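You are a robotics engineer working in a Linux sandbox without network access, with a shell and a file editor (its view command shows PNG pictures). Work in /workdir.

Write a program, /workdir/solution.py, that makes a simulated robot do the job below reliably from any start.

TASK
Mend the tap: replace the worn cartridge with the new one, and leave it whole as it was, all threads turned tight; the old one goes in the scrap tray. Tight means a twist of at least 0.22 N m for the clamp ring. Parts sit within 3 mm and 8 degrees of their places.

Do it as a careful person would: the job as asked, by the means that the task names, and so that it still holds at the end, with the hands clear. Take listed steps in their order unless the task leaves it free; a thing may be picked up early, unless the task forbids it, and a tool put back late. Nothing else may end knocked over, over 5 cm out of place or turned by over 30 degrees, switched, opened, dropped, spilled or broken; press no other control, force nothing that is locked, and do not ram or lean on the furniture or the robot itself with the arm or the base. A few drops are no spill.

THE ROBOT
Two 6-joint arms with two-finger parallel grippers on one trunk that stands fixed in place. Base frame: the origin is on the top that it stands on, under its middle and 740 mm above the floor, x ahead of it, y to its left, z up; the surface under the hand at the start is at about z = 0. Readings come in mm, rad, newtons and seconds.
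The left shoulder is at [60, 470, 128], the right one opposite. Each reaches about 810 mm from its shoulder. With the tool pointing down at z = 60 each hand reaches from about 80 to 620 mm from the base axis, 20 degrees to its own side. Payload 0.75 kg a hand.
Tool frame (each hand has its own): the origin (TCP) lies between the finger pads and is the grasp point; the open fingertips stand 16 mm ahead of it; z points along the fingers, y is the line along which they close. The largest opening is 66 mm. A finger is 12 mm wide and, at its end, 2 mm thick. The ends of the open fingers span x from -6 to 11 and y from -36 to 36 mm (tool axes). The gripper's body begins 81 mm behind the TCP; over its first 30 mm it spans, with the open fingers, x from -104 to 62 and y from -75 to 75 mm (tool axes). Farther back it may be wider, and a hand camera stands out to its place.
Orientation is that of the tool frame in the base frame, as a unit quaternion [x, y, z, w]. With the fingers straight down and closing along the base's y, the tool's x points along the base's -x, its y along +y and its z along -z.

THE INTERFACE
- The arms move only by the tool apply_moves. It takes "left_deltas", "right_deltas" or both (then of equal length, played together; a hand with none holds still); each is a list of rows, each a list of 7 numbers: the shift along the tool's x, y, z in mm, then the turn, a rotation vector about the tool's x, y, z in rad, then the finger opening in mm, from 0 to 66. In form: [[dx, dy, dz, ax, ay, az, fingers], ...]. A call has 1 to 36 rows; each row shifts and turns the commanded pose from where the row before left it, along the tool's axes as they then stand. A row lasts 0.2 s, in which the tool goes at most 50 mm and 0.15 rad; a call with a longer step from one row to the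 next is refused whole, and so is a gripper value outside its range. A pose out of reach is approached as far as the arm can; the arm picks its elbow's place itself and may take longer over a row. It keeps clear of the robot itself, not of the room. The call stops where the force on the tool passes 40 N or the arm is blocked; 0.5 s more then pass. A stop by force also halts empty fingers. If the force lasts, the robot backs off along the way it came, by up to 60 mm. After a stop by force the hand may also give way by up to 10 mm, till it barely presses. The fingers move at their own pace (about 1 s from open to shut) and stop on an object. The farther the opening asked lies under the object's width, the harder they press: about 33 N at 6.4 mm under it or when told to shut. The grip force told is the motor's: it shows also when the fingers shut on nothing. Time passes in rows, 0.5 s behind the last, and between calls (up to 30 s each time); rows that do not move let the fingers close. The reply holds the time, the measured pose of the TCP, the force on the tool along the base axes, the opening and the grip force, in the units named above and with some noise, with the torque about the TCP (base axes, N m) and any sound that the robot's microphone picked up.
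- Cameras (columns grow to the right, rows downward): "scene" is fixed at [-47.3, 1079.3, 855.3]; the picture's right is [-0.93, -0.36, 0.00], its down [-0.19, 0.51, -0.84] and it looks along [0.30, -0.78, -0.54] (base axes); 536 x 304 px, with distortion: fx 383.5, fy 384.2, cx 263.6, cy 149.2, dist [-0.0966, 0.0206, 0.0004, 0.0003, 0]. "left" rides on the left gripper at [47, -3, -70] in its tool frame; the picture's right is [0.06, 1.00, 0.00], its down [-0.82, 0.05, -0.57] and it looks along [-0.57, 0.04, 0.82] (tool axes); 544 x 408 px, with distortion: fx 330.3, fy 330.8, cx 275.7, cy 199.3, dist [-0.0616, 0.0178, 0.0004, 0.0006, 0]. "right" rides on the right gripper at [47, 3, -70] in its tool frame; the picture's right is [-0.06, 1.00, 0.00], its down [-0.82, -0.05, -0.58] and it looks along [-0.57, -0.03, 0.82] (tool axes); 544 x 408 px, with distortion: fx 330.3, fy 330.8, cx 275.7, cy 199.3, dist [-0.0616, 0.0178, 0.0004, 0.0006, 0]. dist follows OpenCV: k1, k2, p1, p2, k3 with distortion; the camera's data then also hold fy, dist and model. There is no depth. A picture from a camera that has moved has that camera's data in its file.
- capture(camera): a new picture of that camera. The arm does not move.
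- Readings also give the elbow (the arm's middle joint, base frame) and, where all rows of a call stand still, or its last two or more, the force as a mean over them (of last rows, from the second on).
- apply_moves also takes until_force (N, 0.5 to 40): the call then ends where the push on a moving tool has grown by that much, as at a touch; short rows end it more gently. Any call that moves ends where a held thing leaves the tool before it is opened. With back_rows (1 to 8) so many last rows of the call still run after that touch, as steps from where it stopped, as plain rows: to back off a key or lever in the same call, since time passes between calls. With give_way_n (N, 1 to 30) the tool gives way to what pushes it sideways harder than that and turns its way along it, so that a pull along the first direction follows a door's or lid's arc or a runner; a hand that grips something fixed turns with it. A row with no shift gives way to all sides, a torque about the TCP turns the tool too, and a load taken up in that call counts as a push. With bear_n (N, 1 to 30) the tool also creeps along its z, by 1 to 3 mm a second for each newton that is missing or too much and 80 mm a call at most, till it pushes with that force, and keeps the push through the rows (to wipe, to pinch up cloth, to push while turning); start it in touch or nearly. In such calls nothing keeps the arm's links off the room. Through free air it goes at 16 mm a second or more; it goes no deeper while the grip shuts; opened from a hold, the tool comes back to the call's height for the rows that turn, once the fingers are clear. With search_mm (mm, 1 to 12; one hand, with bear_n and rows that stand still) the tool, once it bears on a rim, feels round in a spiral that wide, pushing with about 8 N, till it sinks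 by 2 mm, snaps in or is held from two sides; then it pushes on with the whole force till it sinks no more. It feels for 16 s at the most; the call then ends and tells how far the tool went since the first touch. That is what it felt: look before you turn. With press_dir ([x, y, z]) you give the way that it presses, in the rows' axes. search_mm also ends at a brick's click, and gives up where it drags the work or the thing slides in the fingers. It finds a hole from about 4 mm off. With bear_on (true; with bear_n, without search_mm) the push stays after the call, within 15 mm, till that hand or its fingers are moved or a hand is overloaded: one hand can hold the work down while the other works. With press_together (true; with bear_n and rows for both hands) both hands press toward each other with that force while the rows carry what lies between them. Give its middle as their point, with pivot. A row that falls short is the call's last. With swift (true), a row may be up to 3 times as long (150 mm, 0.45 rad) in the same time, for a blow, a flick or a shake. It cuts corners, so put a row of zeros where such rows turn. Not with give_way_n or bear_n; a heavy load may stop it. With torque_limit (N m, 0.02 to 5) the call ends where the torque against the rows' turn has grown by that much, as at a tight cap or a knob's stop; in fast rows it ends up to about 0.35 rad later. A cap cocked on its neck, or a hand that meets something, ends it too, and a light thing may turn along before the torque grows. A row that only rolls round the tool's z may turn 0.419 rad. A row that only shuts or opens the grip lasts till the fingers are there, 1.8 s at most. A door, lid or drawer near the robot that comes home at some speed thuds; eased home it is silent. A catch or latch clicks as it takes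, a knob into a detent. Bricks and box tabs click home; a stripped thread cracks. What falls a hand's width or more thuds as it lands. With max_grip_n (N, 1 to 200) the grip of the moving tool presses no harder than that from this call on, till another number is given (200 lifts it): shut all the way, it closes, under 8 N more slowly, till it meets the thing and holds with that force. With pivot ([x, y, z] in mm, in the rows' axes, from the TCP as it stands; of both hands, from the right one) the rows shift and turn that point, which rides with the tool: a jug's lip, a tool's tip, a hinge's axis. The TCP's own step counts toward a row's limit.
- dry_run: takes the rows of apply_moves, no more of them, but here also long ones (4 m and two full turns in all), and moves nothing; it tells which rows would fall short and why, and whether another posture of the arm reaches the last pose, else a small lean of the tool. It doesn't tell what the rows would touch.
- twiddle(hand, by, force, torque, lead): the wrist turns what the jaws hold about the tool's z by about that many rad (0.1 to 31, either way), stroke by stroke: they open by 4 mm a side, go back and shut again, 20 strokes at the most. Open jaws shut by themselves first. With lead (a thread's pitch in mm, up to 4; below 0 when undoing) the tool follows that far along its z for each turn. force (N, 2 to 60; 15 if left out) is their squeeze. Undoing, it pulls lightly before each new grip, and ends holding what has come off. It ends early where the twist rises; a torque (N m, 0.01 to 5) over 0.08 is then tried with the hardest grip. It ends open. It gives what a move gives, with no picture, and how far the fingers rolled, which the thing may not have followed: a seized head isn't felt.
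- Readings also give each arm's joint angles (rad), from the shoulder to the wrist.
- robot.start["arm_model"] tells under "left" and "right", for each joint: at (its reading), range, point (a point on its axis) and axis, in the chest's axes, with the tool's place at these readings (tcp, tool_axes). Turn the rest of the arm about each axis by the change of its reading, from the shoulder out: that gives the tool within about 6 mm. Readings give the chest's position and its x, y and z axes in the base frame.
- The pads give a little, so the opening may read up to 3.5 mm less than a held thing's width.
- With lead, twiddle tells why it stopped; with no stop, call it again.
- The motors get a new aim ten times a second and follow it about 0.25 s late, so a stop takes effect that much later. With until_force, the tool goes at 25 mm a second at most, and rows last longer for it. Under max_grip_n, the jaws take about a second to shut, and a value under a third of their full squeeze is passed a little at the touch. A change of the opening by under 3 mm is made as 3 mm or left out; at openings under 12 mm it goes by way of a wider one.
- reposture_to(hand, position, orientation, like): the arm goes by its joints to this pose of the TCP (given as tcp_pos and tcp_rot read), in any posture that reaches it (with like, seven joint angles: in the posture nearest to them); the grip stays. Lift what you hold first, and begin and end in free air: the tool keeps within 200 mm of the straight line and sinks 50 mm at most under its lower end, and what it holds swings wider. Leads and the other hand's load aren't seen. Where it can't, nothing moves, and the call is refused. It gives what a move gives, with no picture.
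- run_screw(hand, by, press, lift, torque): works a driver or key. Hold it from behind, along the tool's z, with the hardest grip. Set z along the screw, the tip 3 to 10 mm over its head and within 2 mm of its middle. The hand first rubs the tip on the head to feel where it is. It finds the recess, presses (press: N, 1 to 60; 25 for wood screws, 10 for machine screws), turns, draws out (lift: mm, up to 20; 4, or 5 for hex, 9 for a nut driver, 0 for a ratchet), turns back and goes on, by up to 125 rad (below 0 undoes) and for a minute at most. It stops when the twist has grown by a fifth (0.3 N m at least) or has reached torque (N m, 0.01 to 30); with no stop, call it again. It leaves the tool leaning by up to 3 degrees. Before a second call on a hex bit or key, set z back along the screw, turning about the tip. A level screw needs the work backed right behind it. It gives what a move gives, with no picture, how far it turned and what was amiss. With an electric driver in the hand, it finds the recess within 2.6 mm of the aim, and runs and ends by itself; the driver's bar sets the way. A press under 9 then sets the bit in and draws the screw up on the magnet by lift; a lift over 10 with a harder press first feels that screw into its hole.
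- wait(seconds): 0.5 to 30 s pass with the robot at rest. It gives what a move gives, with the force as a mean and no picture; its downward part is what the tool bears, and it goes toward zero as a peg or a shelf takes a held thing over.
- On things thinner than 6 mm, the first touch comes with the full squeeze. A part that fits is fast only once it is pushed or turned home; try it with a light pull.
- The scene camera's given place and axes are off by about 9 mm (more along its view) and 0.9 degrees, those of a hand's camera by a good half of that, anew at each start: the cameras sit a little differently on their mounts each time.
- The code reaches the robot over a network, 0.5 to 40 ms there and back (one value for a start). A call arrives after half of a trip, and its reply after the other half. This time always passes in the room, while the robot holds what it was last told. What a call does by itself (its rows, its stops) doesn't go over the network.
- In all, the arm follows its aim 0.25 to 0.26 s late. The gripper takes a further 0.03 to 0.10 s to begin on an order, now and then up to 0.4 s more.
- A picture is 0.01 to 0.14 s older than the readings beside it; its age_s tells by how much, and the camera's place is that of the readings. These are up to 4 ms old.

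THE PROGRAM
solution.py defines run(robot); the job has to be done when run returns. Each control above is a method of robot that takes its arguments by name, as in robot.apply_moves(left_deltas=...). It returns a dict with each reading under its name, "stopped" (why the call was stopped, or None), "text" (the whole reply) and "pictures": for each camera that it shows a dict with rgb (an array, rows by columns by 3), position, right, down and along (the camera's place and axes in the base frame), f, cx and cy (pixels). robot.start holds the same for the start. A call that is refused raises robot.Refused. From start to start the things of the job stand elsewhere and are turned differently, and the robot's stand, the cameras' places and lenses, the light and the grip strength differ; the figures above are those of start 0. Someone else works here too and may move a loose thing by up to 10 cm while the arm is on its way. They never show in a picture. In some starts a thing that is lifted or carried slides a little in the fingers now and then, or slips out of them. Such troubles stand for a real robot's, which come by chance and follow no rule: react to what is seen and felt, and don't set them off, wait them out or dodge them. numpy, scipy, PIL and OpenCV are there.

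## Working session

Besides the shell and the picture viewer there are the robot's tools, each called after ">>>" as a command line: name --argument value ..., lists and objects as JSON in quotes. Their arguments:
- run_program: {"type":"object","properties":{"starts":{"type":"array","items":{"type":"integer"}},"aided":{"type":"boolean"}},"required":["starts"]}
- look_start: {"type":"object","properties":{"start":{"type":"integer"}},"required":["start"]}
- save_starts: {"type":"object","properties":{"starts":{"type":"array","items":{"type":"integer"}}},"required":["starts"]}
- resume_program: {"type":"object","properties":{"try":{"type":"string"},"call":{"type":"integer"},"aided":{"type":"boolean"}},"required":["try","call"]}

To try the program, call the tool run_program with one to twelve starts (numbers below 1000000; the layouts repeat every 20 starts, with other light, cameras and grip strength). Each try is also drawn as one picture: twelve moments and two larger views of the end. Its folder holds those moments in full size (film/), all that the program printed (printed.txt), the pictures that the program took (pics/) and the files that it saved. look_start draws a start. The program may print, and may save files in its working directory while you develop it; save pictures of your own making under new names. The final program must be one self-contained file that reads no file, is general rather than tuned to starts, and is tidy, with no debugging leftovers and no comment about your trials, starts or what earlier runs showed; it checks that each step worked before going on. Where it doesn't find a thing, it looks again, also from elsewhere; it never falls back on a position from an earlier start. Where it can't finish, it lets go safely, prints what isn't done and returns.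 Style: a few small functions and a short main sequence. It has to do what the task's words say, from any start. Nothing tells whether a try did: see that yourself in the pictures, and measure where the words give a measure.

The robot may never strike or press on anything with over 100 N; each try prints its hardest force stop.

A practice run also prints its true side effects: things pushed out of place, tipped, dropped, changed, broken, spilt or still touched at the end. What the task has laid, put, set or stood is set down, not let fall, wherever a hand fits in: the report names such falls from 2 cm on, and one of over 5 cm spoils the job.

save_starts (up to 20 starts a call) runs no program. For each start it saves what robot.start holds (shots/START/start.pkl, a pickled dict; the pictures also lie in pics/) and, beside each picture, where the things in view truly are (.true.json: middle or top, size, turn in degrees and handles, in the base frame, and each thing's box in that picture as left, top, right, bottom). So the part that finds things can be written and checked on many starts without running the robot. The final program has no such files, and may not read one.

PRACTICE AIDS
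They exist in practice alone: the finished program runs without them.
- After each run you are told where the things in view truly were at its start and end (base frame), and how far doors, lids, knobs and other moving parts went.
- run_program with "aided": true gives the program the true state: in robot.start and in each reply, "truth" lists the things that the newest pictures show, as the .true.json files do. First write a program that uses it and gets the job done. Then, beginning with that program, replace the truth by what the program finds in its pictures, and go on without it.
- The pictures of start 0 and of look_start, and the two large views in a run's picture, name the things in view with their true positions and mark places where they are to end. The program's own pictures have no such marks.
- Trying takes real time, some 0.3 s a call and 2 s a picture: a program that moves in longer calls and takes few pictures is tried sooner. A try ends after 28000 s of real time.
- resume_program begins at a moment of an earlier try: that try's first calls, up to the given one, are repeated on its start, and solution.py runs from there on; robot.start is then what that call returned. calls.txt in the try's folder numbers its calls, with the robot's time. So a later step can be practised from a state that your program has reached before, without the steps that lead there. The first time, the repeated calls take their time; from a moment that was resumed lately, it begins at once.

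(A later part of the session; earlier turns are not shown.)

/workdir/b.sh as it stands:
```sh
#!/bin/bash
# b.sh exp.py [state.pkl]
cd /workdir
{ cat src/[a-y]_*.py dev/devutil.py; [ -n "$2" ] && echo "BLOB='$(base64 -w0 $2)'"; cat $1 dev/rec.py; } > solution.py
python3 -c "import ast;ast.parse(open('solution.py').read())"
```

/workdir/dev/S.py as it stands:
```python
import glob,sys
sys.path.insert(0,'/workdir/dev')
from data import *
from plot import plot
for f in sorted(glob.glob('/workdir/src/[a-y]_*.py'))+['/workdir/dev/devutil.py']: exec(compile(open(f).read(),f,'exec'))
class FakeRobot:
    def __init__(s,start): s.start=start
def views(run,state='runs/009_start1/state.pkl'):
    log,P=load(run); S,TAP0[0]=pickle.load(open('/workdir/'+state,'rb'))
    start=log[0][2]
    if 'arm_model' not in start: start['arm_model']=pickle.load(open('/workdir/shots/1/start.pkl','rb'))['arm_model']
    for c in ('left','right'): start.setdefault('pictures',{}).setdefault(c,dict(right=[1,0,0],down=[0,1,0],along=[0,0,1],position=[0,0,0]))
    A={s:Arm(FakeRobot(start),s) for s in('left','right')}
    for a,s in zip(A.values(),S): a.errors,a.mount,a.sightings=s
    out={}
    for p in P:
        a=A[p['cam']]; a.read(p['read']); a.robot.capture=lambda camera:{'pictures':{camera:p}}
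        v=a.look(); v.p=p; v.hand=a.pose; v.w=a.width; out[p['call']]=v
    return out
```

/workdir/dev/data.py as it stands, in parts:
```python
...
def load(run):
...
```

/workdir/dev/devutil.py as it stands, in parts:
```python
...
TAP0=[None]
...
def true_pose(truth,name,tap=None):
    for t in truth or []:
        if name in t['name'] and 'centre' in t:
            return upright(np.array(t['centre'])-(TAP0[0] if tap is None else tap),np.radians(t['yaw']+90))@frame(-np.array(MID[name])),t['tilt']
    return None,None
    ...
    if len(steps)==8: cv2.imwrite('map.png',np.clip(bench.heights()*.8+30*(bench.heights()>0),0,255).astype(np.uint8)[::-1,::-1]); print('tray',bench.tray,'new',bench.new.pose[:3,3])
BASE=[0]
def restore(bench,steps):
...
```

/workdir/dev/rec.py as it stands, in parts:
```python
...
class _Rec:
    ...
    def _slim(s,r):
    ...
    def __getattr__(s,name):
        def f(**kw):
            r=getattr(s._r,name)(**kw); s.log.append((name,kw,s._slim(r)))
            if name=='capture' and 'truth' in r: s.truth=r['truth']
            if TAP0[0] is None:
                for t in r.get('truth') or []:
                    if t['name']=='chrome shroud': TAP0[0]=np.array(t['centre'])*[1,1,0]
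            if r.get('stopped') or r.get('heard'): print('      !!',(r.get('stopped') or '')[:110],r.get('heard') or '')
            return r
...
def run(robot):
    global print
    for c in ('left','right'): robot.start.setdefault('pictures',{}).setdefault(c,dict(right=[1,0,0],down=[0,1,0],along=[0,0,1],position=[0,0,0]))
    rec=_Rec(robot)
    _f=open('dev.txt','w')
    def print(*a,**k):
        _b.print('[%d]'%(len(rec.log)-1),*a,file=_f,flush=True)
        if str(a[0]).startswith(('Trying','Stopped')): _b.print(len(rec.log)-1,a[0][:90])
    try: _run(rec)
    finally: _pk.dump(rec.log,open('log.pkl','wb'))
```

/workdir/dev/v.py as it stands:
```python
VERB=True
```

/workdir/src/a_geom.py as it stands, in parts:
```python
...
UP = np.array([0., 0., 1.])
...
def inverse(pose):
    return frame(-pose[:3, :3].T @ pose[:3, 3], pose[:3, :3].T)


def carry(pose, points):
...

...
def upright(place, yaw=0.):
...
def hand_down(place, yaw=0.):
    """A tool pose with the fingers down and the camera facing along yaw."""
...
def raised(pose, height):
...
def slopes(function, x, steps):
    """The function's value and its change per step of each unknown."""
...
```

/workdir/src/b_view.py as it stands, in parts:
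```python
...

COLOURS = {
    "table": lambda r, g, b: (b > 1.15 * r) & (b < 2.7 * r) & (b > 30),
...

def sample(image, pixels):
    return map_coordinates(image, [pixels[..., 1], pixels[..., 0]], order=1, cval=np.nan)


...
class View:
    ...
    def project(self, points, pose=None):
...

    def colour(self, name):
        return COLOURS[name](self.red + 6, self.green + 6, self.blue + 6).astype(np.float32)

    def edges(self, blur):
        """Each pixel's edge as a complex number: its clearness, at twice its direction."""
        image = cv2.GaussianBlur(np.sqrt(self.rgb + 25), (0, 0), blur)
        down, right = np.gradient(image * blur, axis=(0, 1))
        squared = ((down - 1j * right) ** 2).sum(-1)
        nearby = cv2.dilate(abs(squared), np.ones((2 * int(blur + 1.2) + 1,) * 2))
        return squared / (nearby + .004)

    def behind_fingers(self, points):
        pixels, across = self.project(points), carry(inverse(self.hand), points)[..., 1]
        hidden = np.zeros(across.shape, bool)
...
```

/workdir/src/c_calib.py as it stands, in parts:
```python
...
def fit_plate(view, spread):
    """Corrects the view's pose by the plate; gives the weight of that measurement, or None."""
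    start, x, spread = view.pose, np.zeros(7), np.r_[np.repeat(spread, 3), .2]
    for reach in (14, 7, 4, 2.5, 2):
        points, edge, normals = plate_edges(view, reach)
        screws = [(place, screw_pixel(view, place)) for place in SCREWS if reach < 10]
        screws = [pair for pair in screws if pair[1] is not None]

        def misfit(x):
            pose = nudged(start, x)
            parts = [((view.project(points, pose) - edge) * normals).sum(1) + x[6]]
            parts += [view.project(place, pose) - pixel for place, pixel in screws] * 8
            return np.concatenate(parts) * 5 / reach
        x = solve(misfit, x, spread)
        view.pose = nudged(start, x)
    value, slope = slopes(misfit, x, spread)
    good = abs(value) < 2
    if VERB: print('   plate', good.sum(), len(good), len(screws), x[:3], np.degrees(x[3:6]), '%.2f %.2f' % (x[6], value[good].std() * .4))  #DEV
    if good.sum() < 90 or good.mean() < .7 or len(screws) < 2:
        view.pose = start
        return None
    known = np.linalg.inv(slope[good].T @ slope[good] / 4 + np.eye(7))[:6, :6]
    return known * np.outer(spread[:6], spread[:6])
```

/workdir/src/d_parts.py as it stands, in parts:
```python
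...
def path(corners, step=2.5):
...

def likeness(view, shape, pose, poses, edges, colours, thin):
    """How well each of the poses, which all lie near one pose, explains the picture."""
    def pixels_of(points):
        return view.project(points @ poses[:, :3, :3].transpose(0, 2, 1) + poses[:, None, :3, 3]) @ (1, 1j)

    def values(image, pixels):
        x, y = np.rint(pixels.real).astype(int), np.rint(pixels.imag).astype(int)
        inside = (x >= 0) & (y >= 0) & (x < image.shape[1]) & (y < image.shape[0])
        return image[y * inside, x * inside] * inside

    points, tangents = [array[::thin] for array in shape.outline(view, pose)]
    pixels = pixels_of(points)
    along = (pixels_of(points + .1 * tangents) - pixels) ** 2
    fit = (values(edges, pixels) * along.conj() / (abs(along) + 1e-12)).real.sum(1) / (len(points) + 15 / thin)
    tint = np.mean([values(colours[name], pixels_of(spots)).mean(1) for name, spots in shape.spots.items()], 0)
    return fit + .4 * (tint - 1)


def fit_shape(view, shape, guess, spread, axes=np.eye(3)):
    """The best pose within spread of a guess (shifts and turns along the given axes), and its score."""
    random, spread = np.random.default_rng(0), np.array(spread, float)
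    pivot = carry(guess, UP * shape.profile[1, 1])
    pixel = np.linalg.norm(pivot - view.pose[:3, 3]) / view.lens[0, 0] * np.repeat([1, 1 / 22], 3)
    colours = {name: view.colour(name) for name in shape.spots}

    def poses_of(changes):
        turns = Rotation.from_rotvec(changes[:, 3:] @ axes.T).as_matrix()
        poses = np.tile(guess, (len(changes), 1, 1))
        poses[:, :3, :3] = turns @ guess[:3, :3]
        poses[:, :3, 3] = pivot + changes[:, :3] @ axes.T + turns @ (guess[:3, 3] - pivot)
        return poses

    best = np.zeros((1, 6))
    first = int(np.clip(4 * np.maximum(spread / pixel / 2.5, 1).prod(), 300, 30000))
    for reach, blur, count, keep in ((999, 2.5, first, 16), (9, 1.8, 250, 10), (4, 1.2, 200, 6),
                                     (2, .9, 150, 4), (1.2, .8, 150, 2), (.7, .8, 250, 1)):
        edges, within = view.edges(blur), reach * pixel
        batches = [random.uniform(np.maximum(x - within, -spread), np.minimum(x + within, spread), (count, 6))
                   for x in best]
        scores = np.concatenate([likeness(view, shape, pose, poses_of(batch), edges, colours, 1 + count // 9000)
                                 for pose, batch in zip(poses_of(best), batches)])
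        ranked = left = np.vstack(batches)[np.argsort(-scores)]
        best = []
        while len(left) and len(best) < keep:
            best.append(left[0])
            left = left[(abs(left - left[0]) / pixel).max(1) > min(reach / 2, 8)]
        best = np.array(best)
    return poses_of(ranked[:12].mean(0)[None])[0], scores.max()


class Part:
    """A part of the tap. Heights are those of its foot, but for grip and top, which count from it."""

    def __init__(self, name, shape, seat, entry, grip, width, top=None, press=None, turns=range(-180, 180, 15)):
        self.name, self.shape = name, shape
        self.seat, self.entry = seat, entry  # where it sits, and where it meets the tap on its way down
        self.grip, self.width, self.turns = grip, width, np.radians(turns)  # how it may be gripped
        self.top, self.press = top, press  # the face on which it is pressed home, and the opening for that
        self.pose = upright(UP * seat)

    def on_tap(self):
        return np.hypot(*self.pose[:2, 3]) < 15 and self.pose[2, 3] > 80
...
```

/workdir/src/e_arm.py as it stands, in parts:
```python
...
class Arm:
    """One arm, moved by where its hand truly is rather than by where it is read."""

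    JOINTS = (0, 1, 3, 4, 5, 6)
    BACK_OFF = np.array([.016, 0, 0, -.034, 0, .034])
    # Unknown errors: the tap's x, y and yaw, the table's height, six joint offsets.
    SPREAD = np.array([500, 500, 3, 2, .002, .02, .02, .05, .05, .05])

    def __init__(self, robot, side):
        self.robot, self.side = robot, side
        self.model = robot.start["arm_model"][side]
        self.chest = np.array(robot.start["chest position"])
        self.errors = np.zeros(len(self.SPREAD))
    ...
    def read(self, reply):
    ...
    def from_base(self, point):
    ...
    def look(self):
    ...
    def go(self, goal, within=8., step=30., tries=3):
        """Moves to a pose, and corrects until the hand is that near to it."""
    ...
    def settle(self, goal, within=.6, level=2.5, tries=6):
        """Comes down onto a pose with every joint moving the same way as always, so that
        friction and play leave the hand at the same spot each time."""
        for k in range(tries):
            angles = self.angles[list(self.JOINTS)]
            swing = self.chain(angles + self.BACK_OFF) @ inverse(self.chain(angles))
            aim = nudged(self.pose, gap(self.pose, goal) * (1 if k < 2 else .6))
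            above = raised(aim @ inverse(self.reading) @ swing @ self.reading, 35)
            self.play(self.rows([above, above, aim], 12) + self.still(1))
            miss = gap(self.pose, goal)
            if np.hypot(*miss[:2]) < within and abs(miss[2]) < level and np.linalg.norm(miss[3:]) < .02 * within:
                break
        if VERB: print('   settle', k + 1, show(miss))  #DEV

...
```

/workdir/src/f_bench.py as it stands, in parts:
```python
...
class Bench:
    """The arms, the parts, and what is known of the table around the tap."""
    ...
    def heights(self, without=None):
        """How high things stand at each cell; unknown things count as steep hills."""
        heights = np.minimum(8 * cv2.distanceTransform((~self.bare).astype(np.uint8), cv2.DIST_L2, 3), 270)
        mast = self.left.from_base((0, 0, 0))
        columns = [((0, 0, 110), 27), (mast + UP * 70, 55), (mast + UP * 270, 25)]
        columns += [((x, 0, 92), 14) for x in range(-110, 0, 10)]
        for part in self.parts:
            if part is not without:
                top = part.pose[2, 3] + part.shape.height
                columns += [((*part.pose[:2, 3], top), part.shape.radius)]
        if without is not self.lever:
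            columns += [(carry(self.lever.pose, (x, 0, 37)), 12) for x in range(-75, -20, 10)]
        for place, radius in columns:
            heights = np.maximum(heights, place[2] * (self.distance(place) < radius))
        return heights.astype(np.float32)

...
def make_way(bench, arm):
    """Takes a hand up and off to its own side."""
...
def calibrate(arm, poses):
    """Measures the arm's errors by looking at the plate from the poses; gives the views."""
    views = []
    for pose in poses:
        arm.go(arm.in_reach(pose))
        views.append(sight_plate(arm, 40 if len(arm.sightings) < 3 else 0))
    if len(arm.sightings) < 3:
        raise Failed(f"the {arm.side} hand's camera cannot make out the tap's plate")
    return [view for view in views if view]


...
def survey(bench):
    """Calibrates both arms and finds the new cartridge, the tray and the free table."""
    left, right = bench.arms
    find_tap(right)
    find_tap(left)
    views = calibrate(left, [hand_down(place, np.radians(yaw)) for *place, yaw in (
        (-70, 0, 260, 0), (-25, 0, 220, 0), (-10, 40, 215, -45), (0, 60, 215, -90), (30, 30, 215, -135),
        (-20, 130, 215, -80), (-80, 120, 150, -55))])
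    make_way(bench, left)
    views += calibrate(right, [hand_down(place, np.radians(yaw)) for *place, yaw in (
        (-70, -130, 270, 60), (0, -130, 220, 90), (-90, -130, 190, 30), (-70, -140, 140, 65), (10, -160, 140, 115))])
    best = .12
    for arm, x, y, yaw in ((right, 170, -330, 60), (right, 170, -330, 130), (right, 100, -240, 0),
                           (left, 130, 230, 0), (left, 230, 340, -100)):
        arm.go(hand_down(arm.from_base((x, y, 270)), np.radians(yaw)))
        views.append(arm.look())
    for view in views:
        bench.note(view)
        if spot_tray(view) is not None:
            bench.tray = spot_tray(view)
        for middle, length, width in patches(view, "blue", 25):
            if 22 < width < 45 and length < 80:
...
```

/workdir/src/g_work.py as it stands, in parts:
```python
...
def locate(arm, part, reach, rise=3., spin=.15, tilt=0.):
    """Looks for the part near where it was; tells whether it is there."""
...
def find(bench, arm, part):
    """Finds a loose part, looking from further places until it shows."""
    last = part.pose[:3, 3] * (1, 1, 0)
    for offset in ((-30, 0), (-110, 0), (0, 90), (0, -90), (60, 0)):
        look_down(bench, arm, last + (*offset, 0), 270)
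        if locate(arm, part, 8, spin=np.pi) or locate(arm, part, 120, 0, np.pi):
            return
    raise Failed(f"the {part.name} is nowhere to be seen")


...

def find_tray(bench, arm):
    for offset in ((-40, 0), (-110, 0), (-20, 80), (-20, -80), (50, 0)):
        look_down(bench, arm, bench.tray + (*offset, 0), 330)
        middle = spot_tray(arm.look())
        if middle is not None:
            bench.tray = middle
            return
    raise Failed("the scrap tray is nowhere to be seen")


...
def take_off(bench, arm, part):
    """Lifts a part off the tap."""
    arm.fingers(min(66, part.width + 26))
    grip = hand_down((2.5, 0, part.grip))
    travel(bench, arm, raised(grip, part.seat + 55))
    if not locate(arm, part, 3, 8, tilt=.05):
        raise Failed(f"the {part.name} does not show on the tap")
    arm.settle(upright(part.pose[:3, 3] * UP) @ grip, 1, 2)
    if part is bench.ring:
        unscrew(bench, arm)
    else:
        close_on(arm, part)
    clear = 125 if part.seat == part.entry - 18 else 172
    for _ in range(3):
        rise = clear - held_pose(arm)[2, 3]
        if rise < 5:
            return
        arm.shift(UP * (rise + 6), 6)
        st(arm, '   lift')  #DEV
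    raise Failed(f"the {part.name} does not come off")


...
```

View /workdir/tmp/a.png

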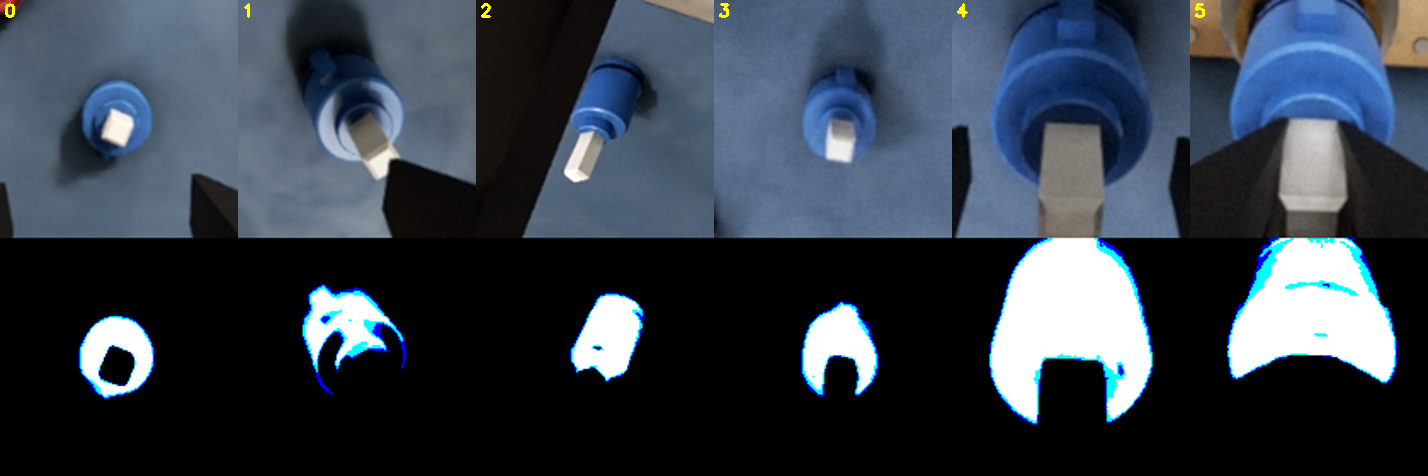

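```bash
cd /workdir && cat > tmp/ed.py <<'E'
import glob
def rep(a,b,count=1):
    hits=[f for f in glob.glob('/workdir/src/*.py')+['/workdir/dev/devutil.py','/workdir/dev/rec.py'] if a in open(f).read()]
    assert len(hits)==1,(hits,a)
    s=open(hits[0]).read(); assert count==0 or s.count(a)==count,(s.count(a),a)
    open(hits[0],'w').write(s.replace(a,b))
def fn(name,text):
    """replace a top-level function or a method"""
    import re
    for f in glob.glob('/workdir/src/*.py'):
        s=open(f).read(); m=re.search(r'^( *)(def|class) %s[(:]'%name,s,re.M)
        if m:
            e=re.search(r'\n+(?= {0,%d}\S|\Z)'%len(m[1]),s[m.end():]); text=text.strip('\n')
            open(f,'w').write(s[:m.start()]+text+s[m.end()+(e.start() if text else e.end()):]); return
    raise KeyError(name)
E
python3 - <<'E'
import sys;sys.path.insert(0,'/workdir/tmp')
from ed import *
s=open('/workdir/src/b_view.py').read(); a=s.index('COLOURS = {'); b=s.index('def sample'); open('/workdir/src/b_view.py','w').write(s[:a]+s[b:])
fn('colour','''
    def colour(self, name):
        r, g, b = self.red + 6, self.green + 6, self.blue + 6
        bluish = (b > 1.15 * r) & (b > 30)
        r0, b0 = [channel / np.median(np.r_[channel[bluish & (b > 45)], 1]) for channel in (r, b)]
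        vivid = b0 - r0 > .1 * (b0 + 1)  # bluer than the table
        return {"table": bluish & ~vivid,
                "blue": vivid,
                "chrome": ~bluish & (r < 1.5 * b),
                "wood": (g > 1.12 * b) & (r > 1.07 * g) & (r < 1.9 * g) & (g > 35),
                "brass": (g > 1.4 * b) & (r > g) & (r < 1.8 * g),
                "red": (r > 1.9 * g) & (r > 1.6 * b)}[name].astype(np.float32)
''')
fn('fit_shape','''
def fit_shape(view, shape, guess, spread, axes=np.eye(3)):
    """The best pose within spread of a guess (shifts and turns along the given axes), and its score."""
    FITS.append((CALLS[0], shape.tag, guess, spread, axes, view.pose, view.hand, view.width))  #DEV
    random, spread = np.random.default_rng(0), np.array(spread) + 1e-6
    pivot = carry(guess, UP * shape.profile[1, 1])

    def poses_of(shares):
        changes = shares * spread
        turns = Rotation.from_rotvec(changes[:, 3:] @ axes.T).as_matrix()
        poses = np.tile(guess, (len(changes), 1, 1))
        poses[:, :3, :3] = turns @ guess[:3, :3]
        poses[:, :3, 3] = pivot + changes[:, :3] @ axes.T + turns @ (guess[:3, 3] - pivot)
        return poses

    normals = view.normals(carry(guess, shape.points), shape.tangents @ guess[:3, :3].T)[1]
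    slope = slopes(lambda x: (view.project(carry(poses_of(x[None])[0], shape.points)) * normals).sum(1),
                   np.zeros(6), np.ones(6))[1]
    metric = slope.T @ slope / len(slope)  # how far the outline moves, in square pixels
    count = int(np.clip(12 * np.sqrt(np.linalg.det(metric / 4 + np.eye(6))), 1000, 30000))
    best, batches = np.zeros((1, 6)), random.uniform(-1, 1, (1, count, 6))
    for blur, keep, reach in ((2.5, 16, 2), (1.8, 12, 1.2), (1.3, 8, .7), (1, 5, .45), (.8, 3, .3),
                              (.8, 1, .2), (.8, 1, .2)):
        edges, colours = view.edges(blur), {name: view.colour(name) for name in shape.spots}
        scores = np.concatenate([likeness(view, shape, pose, poses_of(batch), edges, colours)
                                 for pose, batch in zip(poses_of(best), batches)])
        ranked = rest = np.vstack(batches)[np.argsort(-scores)]
        best = np.zeros((0, 6))
        while len(rest) and len(best) < keep:
            best, apart = np.vstack([best, rest[0]]), rest - rest[0]
            rest = rest[(apart @ metric * apart).sum(1) > (2 * reach) ** 2]
        scatter = np.linalg.inv(metric / reach ** 2 + 8 * np.eye(6))
        batches = np.clip(best[:, None] + random.multivariate_normal(np.zeros(6), scatter, (len(best), 200)), -1, 1)
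    return poses_of(ranked[:20].mean(0)[None])[0], scores.max()
''')
rep("edges, colours, thin):","edges, colours):")
rep("    points, tangents = [array[::thin]","    thin = 1 + len(poses) // 9000\n    points, tangents = [array[::thin]")
rep("        self.pose = upright(UP * seat)\n","        self.pose = upright(UP * seat)\n        shape.tag = name.split()[0]  #DEV\n")
rep("BASE=[0]","BASE=[0];FITS=[];CALLS=[0]")
rep("s.log.append((name,kw,s._slim(r)))","s.log.append((name,kw,s._slim(r))); CALLS[0]=len(s.log)-1")
rep("finally: _pk.dump(rec.log,open('log.pkl','wb'))","finally: _pk.dump(rec.log,open('log.pkl','wb')); _pk.dump((FITS,TAP0[0]),open('fits.pkl','wb'))")
rep("BACK_OFF = np.array([.016, 0, 0, -.034, 0, .034])","BACK_OFF = np.array([.016, -.065, -.03, -.034, .03, .034])")
rep("above = raised(aim @ inverse(self.reading) @ swing @ self.reading, 35)","above = aim @ inverse(self.reading) @ swing @ self.reading")
rep("8 * cv2.distanceTransform((~self.bare).astype(np.uint8), cv2.DIST_L2, 3), 270)","cv2.distanceTransform((~self.bare).astype(np.uint8), cv2.DIST_L2, 3), 33) * 8")
rep("40 if len(arm.sightings) < 3 else 0","0 if arm.sightings else 40")
rep("""        (-70, 0, 260, 0), (-25, 0, 220, 0), (-10, 40, 215, -45), (0, 60, 215, -90), (30, 30, 215, -135),
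        (-20, 130, 215, -80), (-80, 120, 150, -55))])
    make_way(bench, left)""","""        (-70, 20, 260, 0), (-50, 65, 215, 0), (-50, -50, 215, 0), (-40, 0, 220, 0), (50, 70, 215, -180),
        (45, 75, 215, -90), (0, 130, 170, -90), (-70, 125, 170, 0))])
    left.go(hand_down(left.from_base((130, 230, 270))))
    views.append(left.look())""")
rep("""(-70, -130, 270, 60), (0, -130, 220, 90), (-90, -130, 190, 30), (-70, -140, 140, 65), (10, -160, 140, 115))""","""(0, -140, 270, 90), (50, -120, 200, 180), (-20, -130, 140, 90), (-70, -130, 200, 90), (-80, -130, 200, 0))""")
rep("(left, 130, 230, 0), (left","(left")
rep("good.mean() < .7","good.mean() < .93")
rep("""    last = part.pose[:3, 3] * (1, 1, 0)
""","""    last, arm.opening = part.pose[:3, 3] * (1, 1, 0), 66.
""")
rep("""def find_tray(bench, arm):
""","""def find_tray(bench, arm):
    arm.opening = 66.
""")
rep("""    if part is bench.ring:
        unscrew""","""    locate(arm, part, 3, 4, tilt=.03)
    if part is bench.ring:
        unscrew""")
E
cat >> dev/S.py <<'E'
def fits(run):
    log,P=load(run); P={p['call']:p for p in P}; F,tap=pickle.load(open(glob.glob(f'/workdir/runs/{run}')[0]+'/fits.pkl','rb')); out=[]
    for c,n,guess,spread,axes,pose,hand,w in F:
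        if c in P and np.ptp([f[5][0,3] for f in F if f[0]==c])==0:
            out.append(dict(run=run,call=c,name=n,guess=guess,spread=spread,axes=axes,p=P[c],args=(pose,hand,w),true=true_pose(P[c]['truth'],n,tap) if tap is not None else (None,None),held=not np.allclose(axes,np.eye(3))))
    return out
def shapes():
    b=Bench(FakeRobot(pickle.load(open('/workdir/shots/1/start.pkl','rb')))); return {p.shape.tag:p.shape for p in b.parts}
E
cat > d.sh <<'E'
#!/bin/bash
cat /workdir/runs/$1*/dev.txt | sed 's/  */ /g; s/\[ /[/g; s/ \]/]/g; s/ T \[[^]]*\]//; s/ gf .*//; s/ t [0-9.]* p / /' | cut -c1-${2:-190}
E
./b.sh dev/v.py
```

```text
(no output)
```

>>> run_program --starts '[3,11,13,4]' --aided true

```text
start 3: the program ran to its end; ended at 702 s after 411 calls; force stops 0; side effects: none; picture: runs/020_start3/film.png
truly, at the start (base frame, mm): new cartridge middle [306.0, -58.0, 33.0], turned 61.0 degrees; tap lever middle [320.0, 100.0, 157.0], turned -90.0 degrees; chrome shroud middle [350.0, 100.0, 115.0], turned -90.0 degrees; scrap tray top [186.0, -111.0, 4.0], turned 44.0 degrees; scrap tray middle [186.0, -111.0, 13.0], turned 44.0 degrees; leaflet middle [567.0, 270.0, 133.0], turned -79.0 degrees
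truly, at the end (base frame, mm): tap lever middle [320.0, 99.0, 157.0], turned -89.0 degrees; chrome shroud middle [350.0, 100.0, 115.0], turned -90.0 degrees; worn cartridge middle [183.0, -109.0, 37.0], turned -86.0 degrees; scrap tray top [186.0, -111.0, 4.0], turned 44.0 degrees; scrap tray middle [186.0, -111.0, 13.0], turned 44.0 degrees; leaflet middle [567.0, 270.0, 133.0], turned -79.0 degrees

start 11: the program ran to its end; ended at 311 s after 218 calls; force stops 0; side effects: monobloc worn was dropped, not set down; picture: runs/020_start11/film.png
truly, at the start (base frame, mm): new cartridge middle [207.0, -163.0, 33.0], turned 180.0 degrees; tap lever middle [170.0, 0.0, 157.0], turned -90.0 degrees; chrome shroud middle [200.0, 0.0, 115.0], turned -90.0 degrees; scrap tray top [39.0, -234.0, 4.0], turned 12.0 degrees; leaflet middle [391.0, 172.0, 133.0], turned -86.0 degrees; scrap tray middle [39.0, -234.0, 13.0], turned 12.0 degrees
truly, at the end (base frame, mm): new cartridge middle [207.0, -163.0, 33.0], turned 180.0 degrees; tap lever middle [142.0, 127.0, 18.0], turned -90.0 degrees; clamp ring middle [83.0, 207.0, 17.0], turned -15.0 degrees; chrome shroud middle [172.0, 218.0, 23.0], turned -90.0 degrees; worn cartridge middle [70.0, 96.0, 17.0], turned 142.0 degrees; scrap tray top [39.0, -234.0, 4.0], turned 12.0 degrees; leaflet middle [391.0, 172.0, 133.0], turned -86.0 degrees; scrap tray middle [39.0, -234.0, 13.0], turned 12.0 degrees
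218 Trying again: the worn cartridge is no longer where it was
218 Stopped, as the worn cartridge is no longer where it was. Not done:

start 13: the program ran to its end; ended at 375 s after 240 calls; force stops 1, the hardest at 40 N; side effects: none; picture: runs/020_start13/film.png
truly, at the start (base frame, mm): new cartridge middle [275.0, 117.0, 33.0], turned 7.0 degrees; tap lever middle [270.0, 0.0, 157.0], turned -90.0 degrees; chrome shroud middle [300.0, 0.0, 115.0], turned -90.0 degrees; scrap tray top [193.0, -197.0, 4.0], turned -51.0 degrees; scrap tray middle [193.0, -197.0, 13.0], turned -51.0 degrees; leaflet middle [547.0, 146.0, 133.0], turned -97.0 degrees
truly, at the end (base frame, mm): new cartridge middle [299.0, 0.0, 125.0], turned -91.0 degrees; tap lever middle [239.0, 200.0, 18.0], turned -90.0 degrees; clamp ring middle [355.0, 149.0, 17.0], turned -4.0 degrees; chrome shroud middle [194.0, 121.0, 23.0], turned -90.0 degrees; worn cartridge middle [192.0, -196.0, 37.0], turned -90.0 degrees; scrap tray top [193.0, -197.0, 4.0], turned -51.0 degrees; scrap tray middle [193.0, -197.0, 13.0], turned -51.0 degrees; leaflet middle [547.0, 146.0, 133.0], turned -97.0 degrees
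240 Trying again: the new cartridge does not sit right
240 Stopped, as the new cartridge does not sit right. Not done:

start 4: the program ran to its end; ended at 371 s after 269 calls; force stops 1, the hardest at 52 N; side effects: none; picture: runs/020_start4/film.png
truly, at the start (base frame, mm): new cartridge middle [386.0, -22.0, 33.0], turned -117.0 degrees; tap lever middle [170.0, 100.0, 157.0], turned -90.0 degrees; chrome shroud middle [200.0, 100.0, 115.0], turned -90.0 degrees; scrap tray top [179.0, -80.0, 4.0], turned 32.0 degrees; leaflet middle [408.0, 370.0, 133.0], turned -99.0 degrees
truly, at the end (base frame, mm): new cartridge middle [199.0, 100.0, 125.0], turned -90.0 degrees; tap lever middle [142.0, 227.0, 18.0], turned -90.0 degrees; clamp ring middle [66.0, 112.0, 17.0], turned -11.0 degrees; chrome shroud middle [232.0, 299.0, 23.0], turned -90.0 degrees; worn cartridge middle [141.0, -106.0, 37.0], turned -68.0 degrees; scrap tray top [146.0, -110.0, 4.0], turned 55.0 degrees; scrap tray middle [146.0, -110.0, 13.0], turned 55.0 degrees; leaflet middle [408.0, 370.0, 133.0], turned -99.0 degrees
269 Trying again: the ring is no longer where it was
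269 Stopped, as the ring is no longer where it was. Not done:
```

```bash
cd /workdir && ./d.sh 020_start3 150 | sed -n '/BRING new/,$p' | grep -vE "lower|stroke" | sed 's/ | true//' ; for s in 3 11 13 4; do ./d.sh 020_start$s | grep learn | sed 's/.*left//' | tr '\n' ' '; echo; done
```

```text
[198] BRING new cartridge tap right
[201] locate new r 0.40 [-45.6 -158. 2.7] tilt [-0. -0.] ERR [-3. 0.6 2.9] yaw -177 tilt 0 
[203] key new r 0.45 [-44.5 -158.7 -0.2] tilt [-0. -0.] ERR [-1.8 0.1 0.1] yaw 179 tilt 0 
[203] key [0. 0.02 1. 0.]
[206] locate new r 0.21 [-45.8 -158.6 -0.4] tilt [-0. 0.] ERR [-0.4 -1.4 -0.1] yaw 0 tilt 0 
[209] settle 3 [-0.68 -0.36 0.31] [0.29 -0.01 -0.07]
[210] locate new r 0.23 [-46.6 -158.7 -2.3] tilt [-0. -0.] ERR [-1.3 -1.4 -2.1] yaw 1 tilt 0 
[214] settle 4 [-0.49 0.64 -0.45] [-0.07 -0.02 0.02]
[215] locate new r 0.20 [-46.7 -158.6 -2.4] tilt [-0. 0.] ERR [-1.4 -1.3 -2.1] yaw 1 tilt 0 
[217] held new r 0.23 [-46.8 -158.6 -2.5] tilt [-0.3 -0.3] ERR [-1.6 -1.5 -2.3] yaw 0 tilt 0 hand [1.7 -0.3 64.1]
[221] held new r 0.22 [-207.8 -96.1 45.3] tilt [3. -1.6] ERR [-1.6 -1. 1.4] yaw -0 tilt 1 hand [0.5 -0.7 60.]
[222] settle 1 [-1.62 -0.75 -2.] [-0.43 0.08 -0.41]
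[225] held new r 0.29 [-201.7 -92.5 -0.8] tilt [-3.9 -0.7] ERR [-2.5 -0.8 -1.5] yaw -1 tilt 4 hand [2. -0.5 63.4]
[227] BRING new cartridge tap left
[232] locate new l 0.43 [-200.2 -93.3 2.8] tilt [-0. -0.] ERR [-0.7 -1.2 3.1] yaw 0 tilt 0 
[234] key new l 0.40 [-199.3 -92.6 0.6] tilt [-0. -0.] ERR [0.2 -0.6 0.9] yaw -0 tilt 0 
[234] key [1. 0. 0. 0.33]
[237] locate new l 0.40 [-200.6 -92.6 1.5] tilt [0. -0.] ERR [-1.1 -0.6 1.8] yaw -1 tilt 0 
[243] settle 6 [0.65 -0.78 1.06] [0.05 0.02 -0.04]
[244] locate new l 0.40 [-201. -92.2 0.8] tilt [-0. -0.] ERR [-1.5 -0.1 1.1] yaw 1 tilt 0 
[246] held new l 0.33 [-201. -92.2 1.2] tilt [0. 0.5] ERR [-1.4 -0.9 1.4] yaw -1 tilt 0 hand [2.2 0.4 62.4]
[251] held new l 0.38 [-3. -10.6 152.1] tilt [-0.2 2.3] ERR [0.4 1.8 1.3] yaw -1 tilt 2 hand [2.3 0.5 62.]
[257] settle 6 [0.85 0.56 0.5] [0.03 -0.28 -0.05]
[258] wobble l [3.17 1.48 166.75] tilt [-0.66 0.28] yaw 1.3 F [-0.7 0.6 1.7] w 7.8
[259] held new l 0.38 [0.4 1.1 104.3] tilt [0.6 0.3] ERR [0.3 1.2 0.6] yaw -0 tilt 0 hand [2.4 0.3 62.4]
[260] wobble l [3.14 1.4 158.02] tilt [-0.65 0.05] yaw 1.4 F [-0.7 0.9 4.6] w 7.8
[261] held new l 0.35 [0.6 1. 95.8] tilt [0.4 0.3] ERR [0.3 1.1 0.] yaw -0 tilt 0 hand [2.5 0.3 62.3]
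[262] wobble l [2.77 1.39 154.86] tilt [-1.1 -0.07] yaw 1.6 F [3.4 -5.2 14.9] w 7.8
[263] held new l 0.33 [0.3 1. 92.4] tilt [0.4 0.2] ERR [1. 1. 0.7] yaw -0 tilt 0 hand [2.5 0.8 62.4]
[270] settle 4 [-0.16 -0.01 3.49] [-0.02 -0.28 0.11]
[277] locate new l 0.47 [0.7 0.7 92.6] tilt [-0.1 0.3] ERR [0.1 0.9 0.9] yaw -0 tilt 0 
[277] KEEP 277
[277] BRING ring tap left
[279] locate ring l 0.66 [62.2 129.4 3.] tilt [-0. -0.] ERR [1.2 1.4 3.] yaw -0 tilt 0 
[282] locate ring l 0.55 [61.1 129.3 2.1] tilt [-0. -0.] ERR [0.1 1.3 2.1] yaw -0 tilt 0 
[287] settle 5 [0.04 -0.07 -0.75] [-0.16 0.21 -0.3]
[288] locate ring l 0.54 [61. 129.6 0.5] tilt [0. -0.] ERR [0. 1.6 0.5] yaw -0 tilt 0 
[290] held ring l 0.53 [61.2 129.6 0.7] tilt [-0.3 0.] ERR [-0.9 1.6 0.7] yaw -0 tilt 0 hand [2.3 -0. 27.6]
[294] held ring l 0.49 [-10.3 -0.9 182.5] tilt [-0.7 0.5] ERR [0.5 1.2 0.5] yaw -0 tilt 1 hand [2.3 0. 27.8]
[298] settle 4 [-0.14 0.08 -0.5] [0.07 0.02 -0.01]
[299] wobble l [3.36 0.49 149.54] tilt [-0.09 0.39] yaw 0.4 F [-2.8 5.4 -2.1] w 42.2
[300] held ring l 0.46 [0.2 0.1 122.2] tilt [0.8 0.5] ERR [0.4 1.2 1.2] yaw -0 tilt 0 hand [3. -0.3 27.3]
[301] wobble l [3.5 -0.87 140.25] tilt [-0.2 0.38] yaw 0.2 F [-1.4 1.5 0.6] w 42.1
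[302] held ring l 0.42 [0.8 -0.9 112.7] tilt [0.3 0.1] ERR [-0.1 1.1 0.7] yaw -0 tilt 0 hand [2.5 0.1 27.6]
[303] wobble l [2.97 1.42 130.77] tilt [-0.08 0.72] yaw 0.5 F [2.2 -5.4 11.9] w 42.1
[304] held ring l 0.36 [0.3 1.2 103.1] tilt [-0.1 0.4] ERR [0.2 1.3 1.1] yaw -0 tilt 0 hand [2.4 -0.2 27.7]
[327] !! stopped in row 30 (left hand): the torque grew by the amount asked; the commanded pose is now the measured one 
[328] tight -0.03 l [3.16 1.6 125.37] tilt [-0.11 -0.11] yaw 177.8 F [1.7 -1.3 -0.6] w 42.0
[329] tight 0.05 l [3.19 1.57 125.41] tilt [-0.11 -0.11] yaw 177.8 F [1.9 -1.7 -0.2] w 42.0
[330] tight 0.31 l [3.17 1.5 125.38] tilt [-0.11 -0.11] yaw 177.7 F [-0.1 -0.2 0.4] w 42.0
[331] tight 0.40 l [3.16 1.49 125.38] tilt [-0.11 -0.22] yaw 177.5 F [-1.4 1.3 -0.3] w 42.0
[332] tight 0.52 l [3.17 1.5 125.38] tilt [-0.01 -0.23] yaw 177.1 F [-0.4 -1. -0.1] w 42.0
[335] locate ring l 0.40 [-0.4 1. 98.9] tilt [-0.2 0.1] ERR [-0.4 1. 0.9] yaw -0 tilt 0 
[335] KEEP 335
[335] BRING shroud tap left
[338] locate shroud l 0.53 [-26.4 220.8 2.9] tilt [0. -0.] ERR [0.6 1.8 2.9] yaw -0 tilt 0 
[341] locate shroud l 0.52 [-26.8 220.4 0.6] tilt [-0. 0.] ERR [0.2 1.4 0.6] yaw -0 tilt 0 
[342] settle 1 [-0.36 0.36 1.78] [-0.36 0.07 0.03]
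[343] locate shroud l 0.58 [-27.2 220.3 0.4] tilt [-0. 0.] ERR [-0.2 1.3 0.4] yaw -0 tilt 0 
[345] held shroud l 0.56 [-27.1 220.5 0.3] tilt [-0.1 0.1] ERR [-0.1 1.6 0.3] yaw -0 tilt 0 hand [3.3 -0.2 33.1]
[349] held shroud l 0.47 [-15.5 -3.6 180.1] tilt [-0.2 0.1] ERR [0.4 1.4 0.1] yaw 0 tilt 0 hand [3.2 -0.2 33.1]
[355] settle 6 [0.23 1.13 0.89] [-0.15 0.22 -0.04]
[356] wobble l [3.96 0.52 159.67] tilt [0.83 0.28] yaw -0.0 F [1.2 -0.6 5.] w 48.2
[357] held shroud l 0.52 [0.5 0.7 126.5] tilt [0.2 -0.3] ERR [0.6 1.6 0.5] yaw -0 tilt 1 hand [3.3 -0.3 33.2]
[358] wobble l [4.06 0.43 148.08] tilt [0.95 0.4] yaw 0.1 F [-2.3 2.7 2.1] w 48.2
[359] held shroud l 0.52 [0.5 0.7 114.9] tilt [0.4 -0.4] ERR [0.7 1.5 -0.1] yaw 0 tilt 1 hand [3.3 -0.3 33.2]
[360] wobble l [3.57 0.27 135.56] tilt [1.07 0.4] yaw 0.5 F [-1.1 0.2 3.3] w 48.2
[361] held shroud l 0.48 [-0.2 0.6 102.5] tilt [0.6 -0.5] ERR [0.1 1.4 0.5] yaw -0 tilt 1 hand [3.5 -0.3 33.1]
[362] wobble l [3.56 0.48 127.26] tilt [1.07 0.27] yaw 0.2 F [-3. 4.9 3.6] w 48.2
[363] held shroud l 0.48 [-0.2 0.8 94.2] tilt [0.5 -0.5] ERR [0.1 0.6 0.2] yaw 0 tilt 1 hand [3.6 -0.3 33.]
[368] settle 2 [-0.56 0.27 0.33] [-0.14 -0.06 -0.2]
[371] !! snap
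[375] locate shroud l 0.49 [0.1 1. 92.8] tilt [0.7 0.6] ERR [0.4 1.2 0.8] yaw -0 tilt 0 
[375] KEEP 375
[375] BRING lever tap left
[377] locate lever l 0.52 [-27.2 129.1 -1.7] tilt [-0. 0.] ERR [0.8 1. -1.7] yaw 0 tilt 0 
[380] locate lever l 0.44 [-28.1 129.4 -1.9] tilt [-0. 0.] ERR [-0.1 1.4 -1.9] yaw -0 tilt 0 
[383] settle 3 [-0.53 -0.59 0.31] [0.24 0.02 -0.11]
[384] locate lever l 0.50 [-28.2 129.5 -1.8] tilt [-0. 0.] ERR [-0.2 1.4 -1.8] yaw 0 tilt 0 
[386] held lever l 0.42 [-28.3 130.1 -1.9] tilt [-0.1 0.4] ERR [-0.3 -0. -1.9] yaw 2 tilt 0 hand [2.4 -0.1 22.]
[390] held lever l 0.45 [-11. -4.2 182.9] tilt [-0.9 0.4] ERR [0.7 1.4 -1.6] yaw 0 tilt 1 hand [2.3 0.1 22.1]
[392] settle 2 [-0.06 0.1 -0.8] [-0.01 0.1 -0.22]
[393] wobble l [3.68 0.76 174.46] tilt [0.13 0.74] yaw 0.2 F [-7.3 9.3 -3.7] w 42.0
[394] held lever l 0.45 [1. 1. 152.3] tilt [0.5 -0.4] ERR [0.1 1.5 -2.4] yaw -0 tilt 1 hand [2.4 0.1 22.2]
[395] wobble l [3.67 1.05 165.49] tilt [0.01 0.96] yaw 0.3 F [-1.8 2.7 3.4] w 42.0
[396] held lever l 0.46 [0.9 1. 143.4] tilt [0.7 0.1] ERR [0.1 1.7 -2.2] yaw -0 tilt 1 hand [2.4 0. 22.1]
[397] wobble l [3.55 1.07 160.45] tilt [-0.32 0.28] yaw 0.3 F [-5.8 7.7 8.6] w 42.0
[398] held lever l 0.47 [0.9 0.8 138.4] tilt [0.2 0.6] ERR [0.9 1.7 -2.5] yaw -0 tilt 0 hand [2.6 -0.1 22.]
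[403] settle 2 [-0.15 -0.45 2.1] [-0.25 -0.28 0.]
[410] locate lever l 0.47 [1.7 0.9 138.9] tilt [-3.2 0.6] ERR [0.7 1.4 -1.8] yaw 0 tilt 2 
 [0.48 0.32 0.07] [-0.07 0.13 -0.02]  [-0.57 0.08 0.36] [-0.2 -0.23 0.01]  [-0.08 -0.58 0.08] [0.11 0.06 -0.02]  [1.09 0.05 0.48] [-0.08 0.02 0.04]  [0.99 -0.28 0.44] [-0.03 0.08 -0.05]  [0.69 -0.05 0.19] [0. 0.01 -0.05]  [-0.65 0.27 -1.36] [-0.38 -0.28 0.14]  [-0.32 -0.23 -0.76] [0.12 -0.07 0.]  [0.55 0.95 1.49] [-0.26 -0.24 0.11]  [-0.35 0.09 0.12] [0.1 -0.21 0.04]  [-0.55 -0.21 -0.94] [0.1 -0.25 -0.]  [11.2 -4.28 -8.3] [2.11 1.34 0.53] 
 [0.26 -0.71 0.2] [0.18 0.07 0.03]  [-0.56 -0.14 0.1] [-0.33 -0.34 0.02]  [-1.27 -0.23 0.67] [0.19 0.09 0.09]  [0.13 -0.85 -0.66] [0.09 -0.08 0.05]  [0.38 0.1 -0.38] [-0.23 -0.11 0.22]  [0.38 -0.25 -0.13] [0.1 0.08 0.02]  [0.29 0.44 -0.39] [0.09 0.02 0.01]  [-0.41 -1.19 -0.04] [0.27 -0.1 0.29]  [-1.38 -0.77 -1.8] [0.25 -0.34 0.03]  [0.03 -0.24 -0.8] [0.38 -0.05 0.15] 
 [-1.43 2.6 -1.33] [-0.56 -0.43 -0.1]  [-0.85 0.52 -0.44] [-0.17 -0.12 0.02]  [0.69 -0.72 -0.61] [0.27 -0.05 0.06]  [-1.2 -0.29 -0.61] [0.08 -0.34 0.07]  [0.03 0.03 0.26] [0.47 -0.04 0.02]  [1.09 0.49 0.23] [0. 0.51 -0.23]  [0.45 0.37 1.27] [0.04 0.07 -0.02]  [-1.46 0.28 -1.52] [-0.53 -0.57 0.05]  [-1.62 -0.39 -0.76] [0.11 -0.37 -0.04]  [0.75 0.37 -0.12] [-0.03 -0.02 0.04]  [-0.6 0.07 0.27] [-0.03 -0.33 0.02]  [-0.35 -0.25 -1.59] [0.42 -0.23 0.13] 
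 [0.22 0.55 -0.02] [-0.16 0.06 -0.02]  [-0.87 -1.15 -0.26] [0.18 -0.13 -0.05]  [0.22 -0.02 -0.58] [0.08 0.01 0.08]  [-0.95 0.14 -1.79] [-0.18 -0.38 0.05]  [2.72 -1. -0.25] [0.21 0.58 0.08]  [0.87 0.36 -0.55] [0.11 0.1 0.03]  [0.15 -1.04 0.26] [0.05 -0.03 -0.07]  [-0.34 -0.47 -1.53] [0.44 -0.22 0.14] 
```

```bash
cd /workdir && ./d.sh 020_start11 150 | sed -n '/BRING worn/,$p' | tail -24; echo; ./d.sh 020_start13 150 | grep -B3 -A2 "passed its"; ./d.sh 020_start13 150| tail -18; echo; ./d.sh 020_start4 150 | grep -B3 -A2 "passed its"; ./d.sh 020_start4 150| tail -6
```

```text
[162] BRING worn cartridge tray left
[165] locate worn l 0.44 [1. -0. 93.1] tilt [-1.1 0.4] ERR [0.8 0.2 1.3] yaw -1 | true tilt 0 
[171] settle 6 [-1.25 0.25 1.01] [0.02 -0.2 -0.17]
[172] locate worn l 0.42 [-0.1 1.2 92.3] tilt [0.4 0.1] ERR [0.6 1.3 0.6] yaw -0 | true tilt 0 
[174] held worn l 0.28 [-0. 0.5 92.8] tilt [0.4 -0.] ERR [0.7 1.5 0.] yaw 0 | true tilt 1 hand [3.7 0.3 62.6]
[175] held worn l 0.31 [-0.3 0.8 92.6] tilt [0.7 -0.6] ERR [0.6 1.4 -0.1] yaw 1 | true tilt 1 hand [3.9 0.6 62.7]
[176] lift l [4.14 1.45 182.26] tilt [1.03 0.51] yaw 0.2 F [-1. 5. -6.4] w 7.8
[177] held worn l 0.27 [-0.2 2.4 118.8] tilt [1.2 -0.9] ERR [0.9 0.8 0.] yaw 0 | true tilt 1 hand [3.8 -0.2 63.5]
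[178] lift l [3.32 3.01 194.07] tilt [1.26 0.62] yaw 0.1 F [0.6 3. -5.7] w 7.8
[179] held worn l 0.29 [-0.9 3.8 131.2] tilt [0.7 -0.7] ERR [-0. 1.5 0.5] yaw -2 | true tilt 1 hand [3.6 -0.5 62.9]
[181] held worn l 0.32 [-199.3 16. 196.1] tilt [-0.9 -0.5] ERR [0.7 -0.3 0.3] yaw 0 | true tilt 2 hand [3.5 -0.3 63.4]
[184] settle 3 [-144.8 -15.52 -187.16] [-0.48 0.88 -2.12]
[185] lower l [-197. 15.33 259.57] tilt [0.79 -1.14] yaw -0.4 F [-0.8 -2. 2.3] w 7.8
[186] held worn l 0.31 [-199.5 15.6 196.2] tilt [-0.6 0.] ERR [0.6 -0.3 0.4] yaw -0 | true tilt 2 hand [3.8 -0.6 63.3]
[187] !! thud
[188] BRING worn cartridge tray right
[193] locate worn r -0.27 [-194.1 7.7 -0.2] tilt [0. 0.] ERR [-64.2 -89.8 16.1] yaw -145 | true tilt 90 
[194] locate worn r 0.20 [-130.2 94.5 0.] tilt [-0. 0.] ERR [-1.2 -2.7 16.3] yaw 179 | true tilt 90 
[194] BRING worn cartridge tray left
[213] locate worn l 0.10 [-130. 98.1 -0.9] tilt [0. -0.] ERR [0.4 3.5 15.3] yaw 23 | true tilt 90 
[214] locate worn l 0.18 [-10.5 51.2 0.] tilt [0. 0.] ERR [118.9 -43.5 16.3] yaw 62 | true tilt 90 
[218] locate worn l 0.10 [-6.4 49. 2.7] tilt [0. -0.] ERR [123. -45.7 18.9] yaw 63 | true tilt 90 
[218] Trying again: the worn cartridge is no longer where it was
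[218] Stopped, as the worn cartridge is no longer where it was. Not done: worn cartridge to the tray, new cartridge to the tap, ring to the tap, shrou

[234] lower l [3.22 -0.87 151.58] tilt [0.26 0.32] yaw -0.2 F [2.6 -7.1 20.6] w 11.5
[235] lower l [3.14 -0.71 151.55] tilt [-0.31 0.08] yaw -0.2 F [2.4 -5.8 25.2] w 11.7
[236] lower l [3.02 -1.07 151.7] tilt [-0.87 -0.17] yaw -0.3 F [2.7 -5.7 32.4] w 12.9
[237] !! stopped in row 2 (left hand): the force on the tool passed its limit at 40 N (the readings are from after the 
[237] lower l [3.45 -0.8 151.9] tilt [-1.55 -0.53] yaw -0.5 F [0.5 -1.9 1.4] w 12.0
[240] locate new l 0.44 [0.4 0.6 94.8] tilt [0.1 -0.2] ERR [-0. 0.5 3.1] yaw 1 | true tilt 0 
[212] held new l 0.30 [-26.1 118.4 -0.] tilt [0. 0.7] ERR [0.1 0.4 0.2] yaw 0 | true tilt 0 hand [3.6 -0.2 65.]
[216] held new l 0.32 [14.1 -0.1 144.8] tilt [-1.1 0.9] ERR [1. 1.4 -0.] yaw -1 | true tilt 1 hand [3.2 -0. 64.7]
[218] settle 2 [-0.16 0.12 2.16] [-0.13 -0.07 0.07]
[219] wobble l [4.89 -0.16 165.19] tilt [0.15 0.32] yaw -0.2 F [7.5 -15.4 11.4] w 7.8
[220] held new l 0.35 [0.6 0.4 100.1] tilt [1.5 -0.5] ERR [1. 1.1 0.4] yaw 1 | true tilt 1 hand [3.9 0.4 65.1]
[221] wobble l [4.55 -0.35 161.79] tilt [0.26 0.21] yaw -0.0 F [8.6 -15. 10.3] w 7.8
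[222] held new l 0.35 [0.5 0.2 97.6] tilt [0.8 -0.5] ERR [0.5 0.9 0.9] yaw 0 | true tilt 1 hand [3.8 0.3 64.2]
[223] wobble l [4.65 -0.31 158.41] tilt [0.04 0.09] yaw 0.1 F [6.4 -11.8 9.9] w 7.8
[224] held new l 0.35 [0.8 0.3 94.4] tilt [0.5 -0.6] ERR [0.6 0.9 0.7] yaw 0 | true tilt 1 hand [3.7 0.6 64.]
[233] settle 6 [-0.52 0.6 9.3] [-1.05 -0.69 0.04]
[234] lower l [3.22 -0.87 151.58] tilt [0.26 0.32] yaw -0.2 F [2.6 -7.1 20.6] w 11.5
[235] lower l [3.14 -0.71 151.55] tilt [-0.31 0.08] yaw -0.2 F [2.4 -5.8 25.2] w 11.7
[236] lower l [3.02 -1.07 151.7] tilt [-0.87 -0.17] yaw -0.3 F [2.7 -5.7 32.4] w 12.9
[237] !! stopped in row 2 (left hand): the force on the tool passed its limit at 40 N (the readings are from after the 
[237] lower l [3.45 -0.8 151.9] tilt [-1.55 -0.53] yaw -0.5 F [0.5 -1.9 1.4] w 12.0
[240] locate new l 0.44 [0.4 0.6 94.8] tilt [0.1 -0.2] ERR [-0. 0.5 3.1] yaw 1 | true tilt 0 
[240] Trying again: the new cartridge does not sit right
[240] Stopped, as the new cartridge does not sit right. Not done: new cartridge to the tap, ring to the tap, shroud to the tap, lever to the tap

[70] lower l [-24.81 129.74 19.27] tilt [-0.27 1.65] yaw 0.2 F [0.6 -2.2 7.] w 41.8
[71] lower l [-24.26 128.93 18.49] tilt [-0.39 1.54] yaw 0.3 F [-2. 3.2 24.2] w 41.8
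[72] held lever l 0.46 [-26.1 128.6 -1.4] tilt [-0.8 0.7] ERR [1.7 1.7 -1.8] yaw 0 | true tilt 0 hand [1.3 -0.2 19.9]
[73] !! stopped in row 1 (left hand): the force on the tool passed its limit at 52 N (the readings are from after the 
[74] KEEP 74
[74] BRING shroud table left
[263] KEEP 263
[263] BRING ring tap left
[266] locate ring l 0.68 [-155.1 66.4 2.4] tilt [0. -0.] ERR [-1.1 -0.6 2.4] yaw -0 | true tilt 0 
[269] locate ring l -0.31 [-156.9 61.6 -0.6] tilt [0. -0.] ERR [-22.9 49.6 -0.6] yaw -0 | true tilt 0 
[269] Trying again: the ring is no longer where it was
[269] Stopped, as the ring is no longer where it was. Not done: ring to the tap, shroud to the tap, lever to the tap
```

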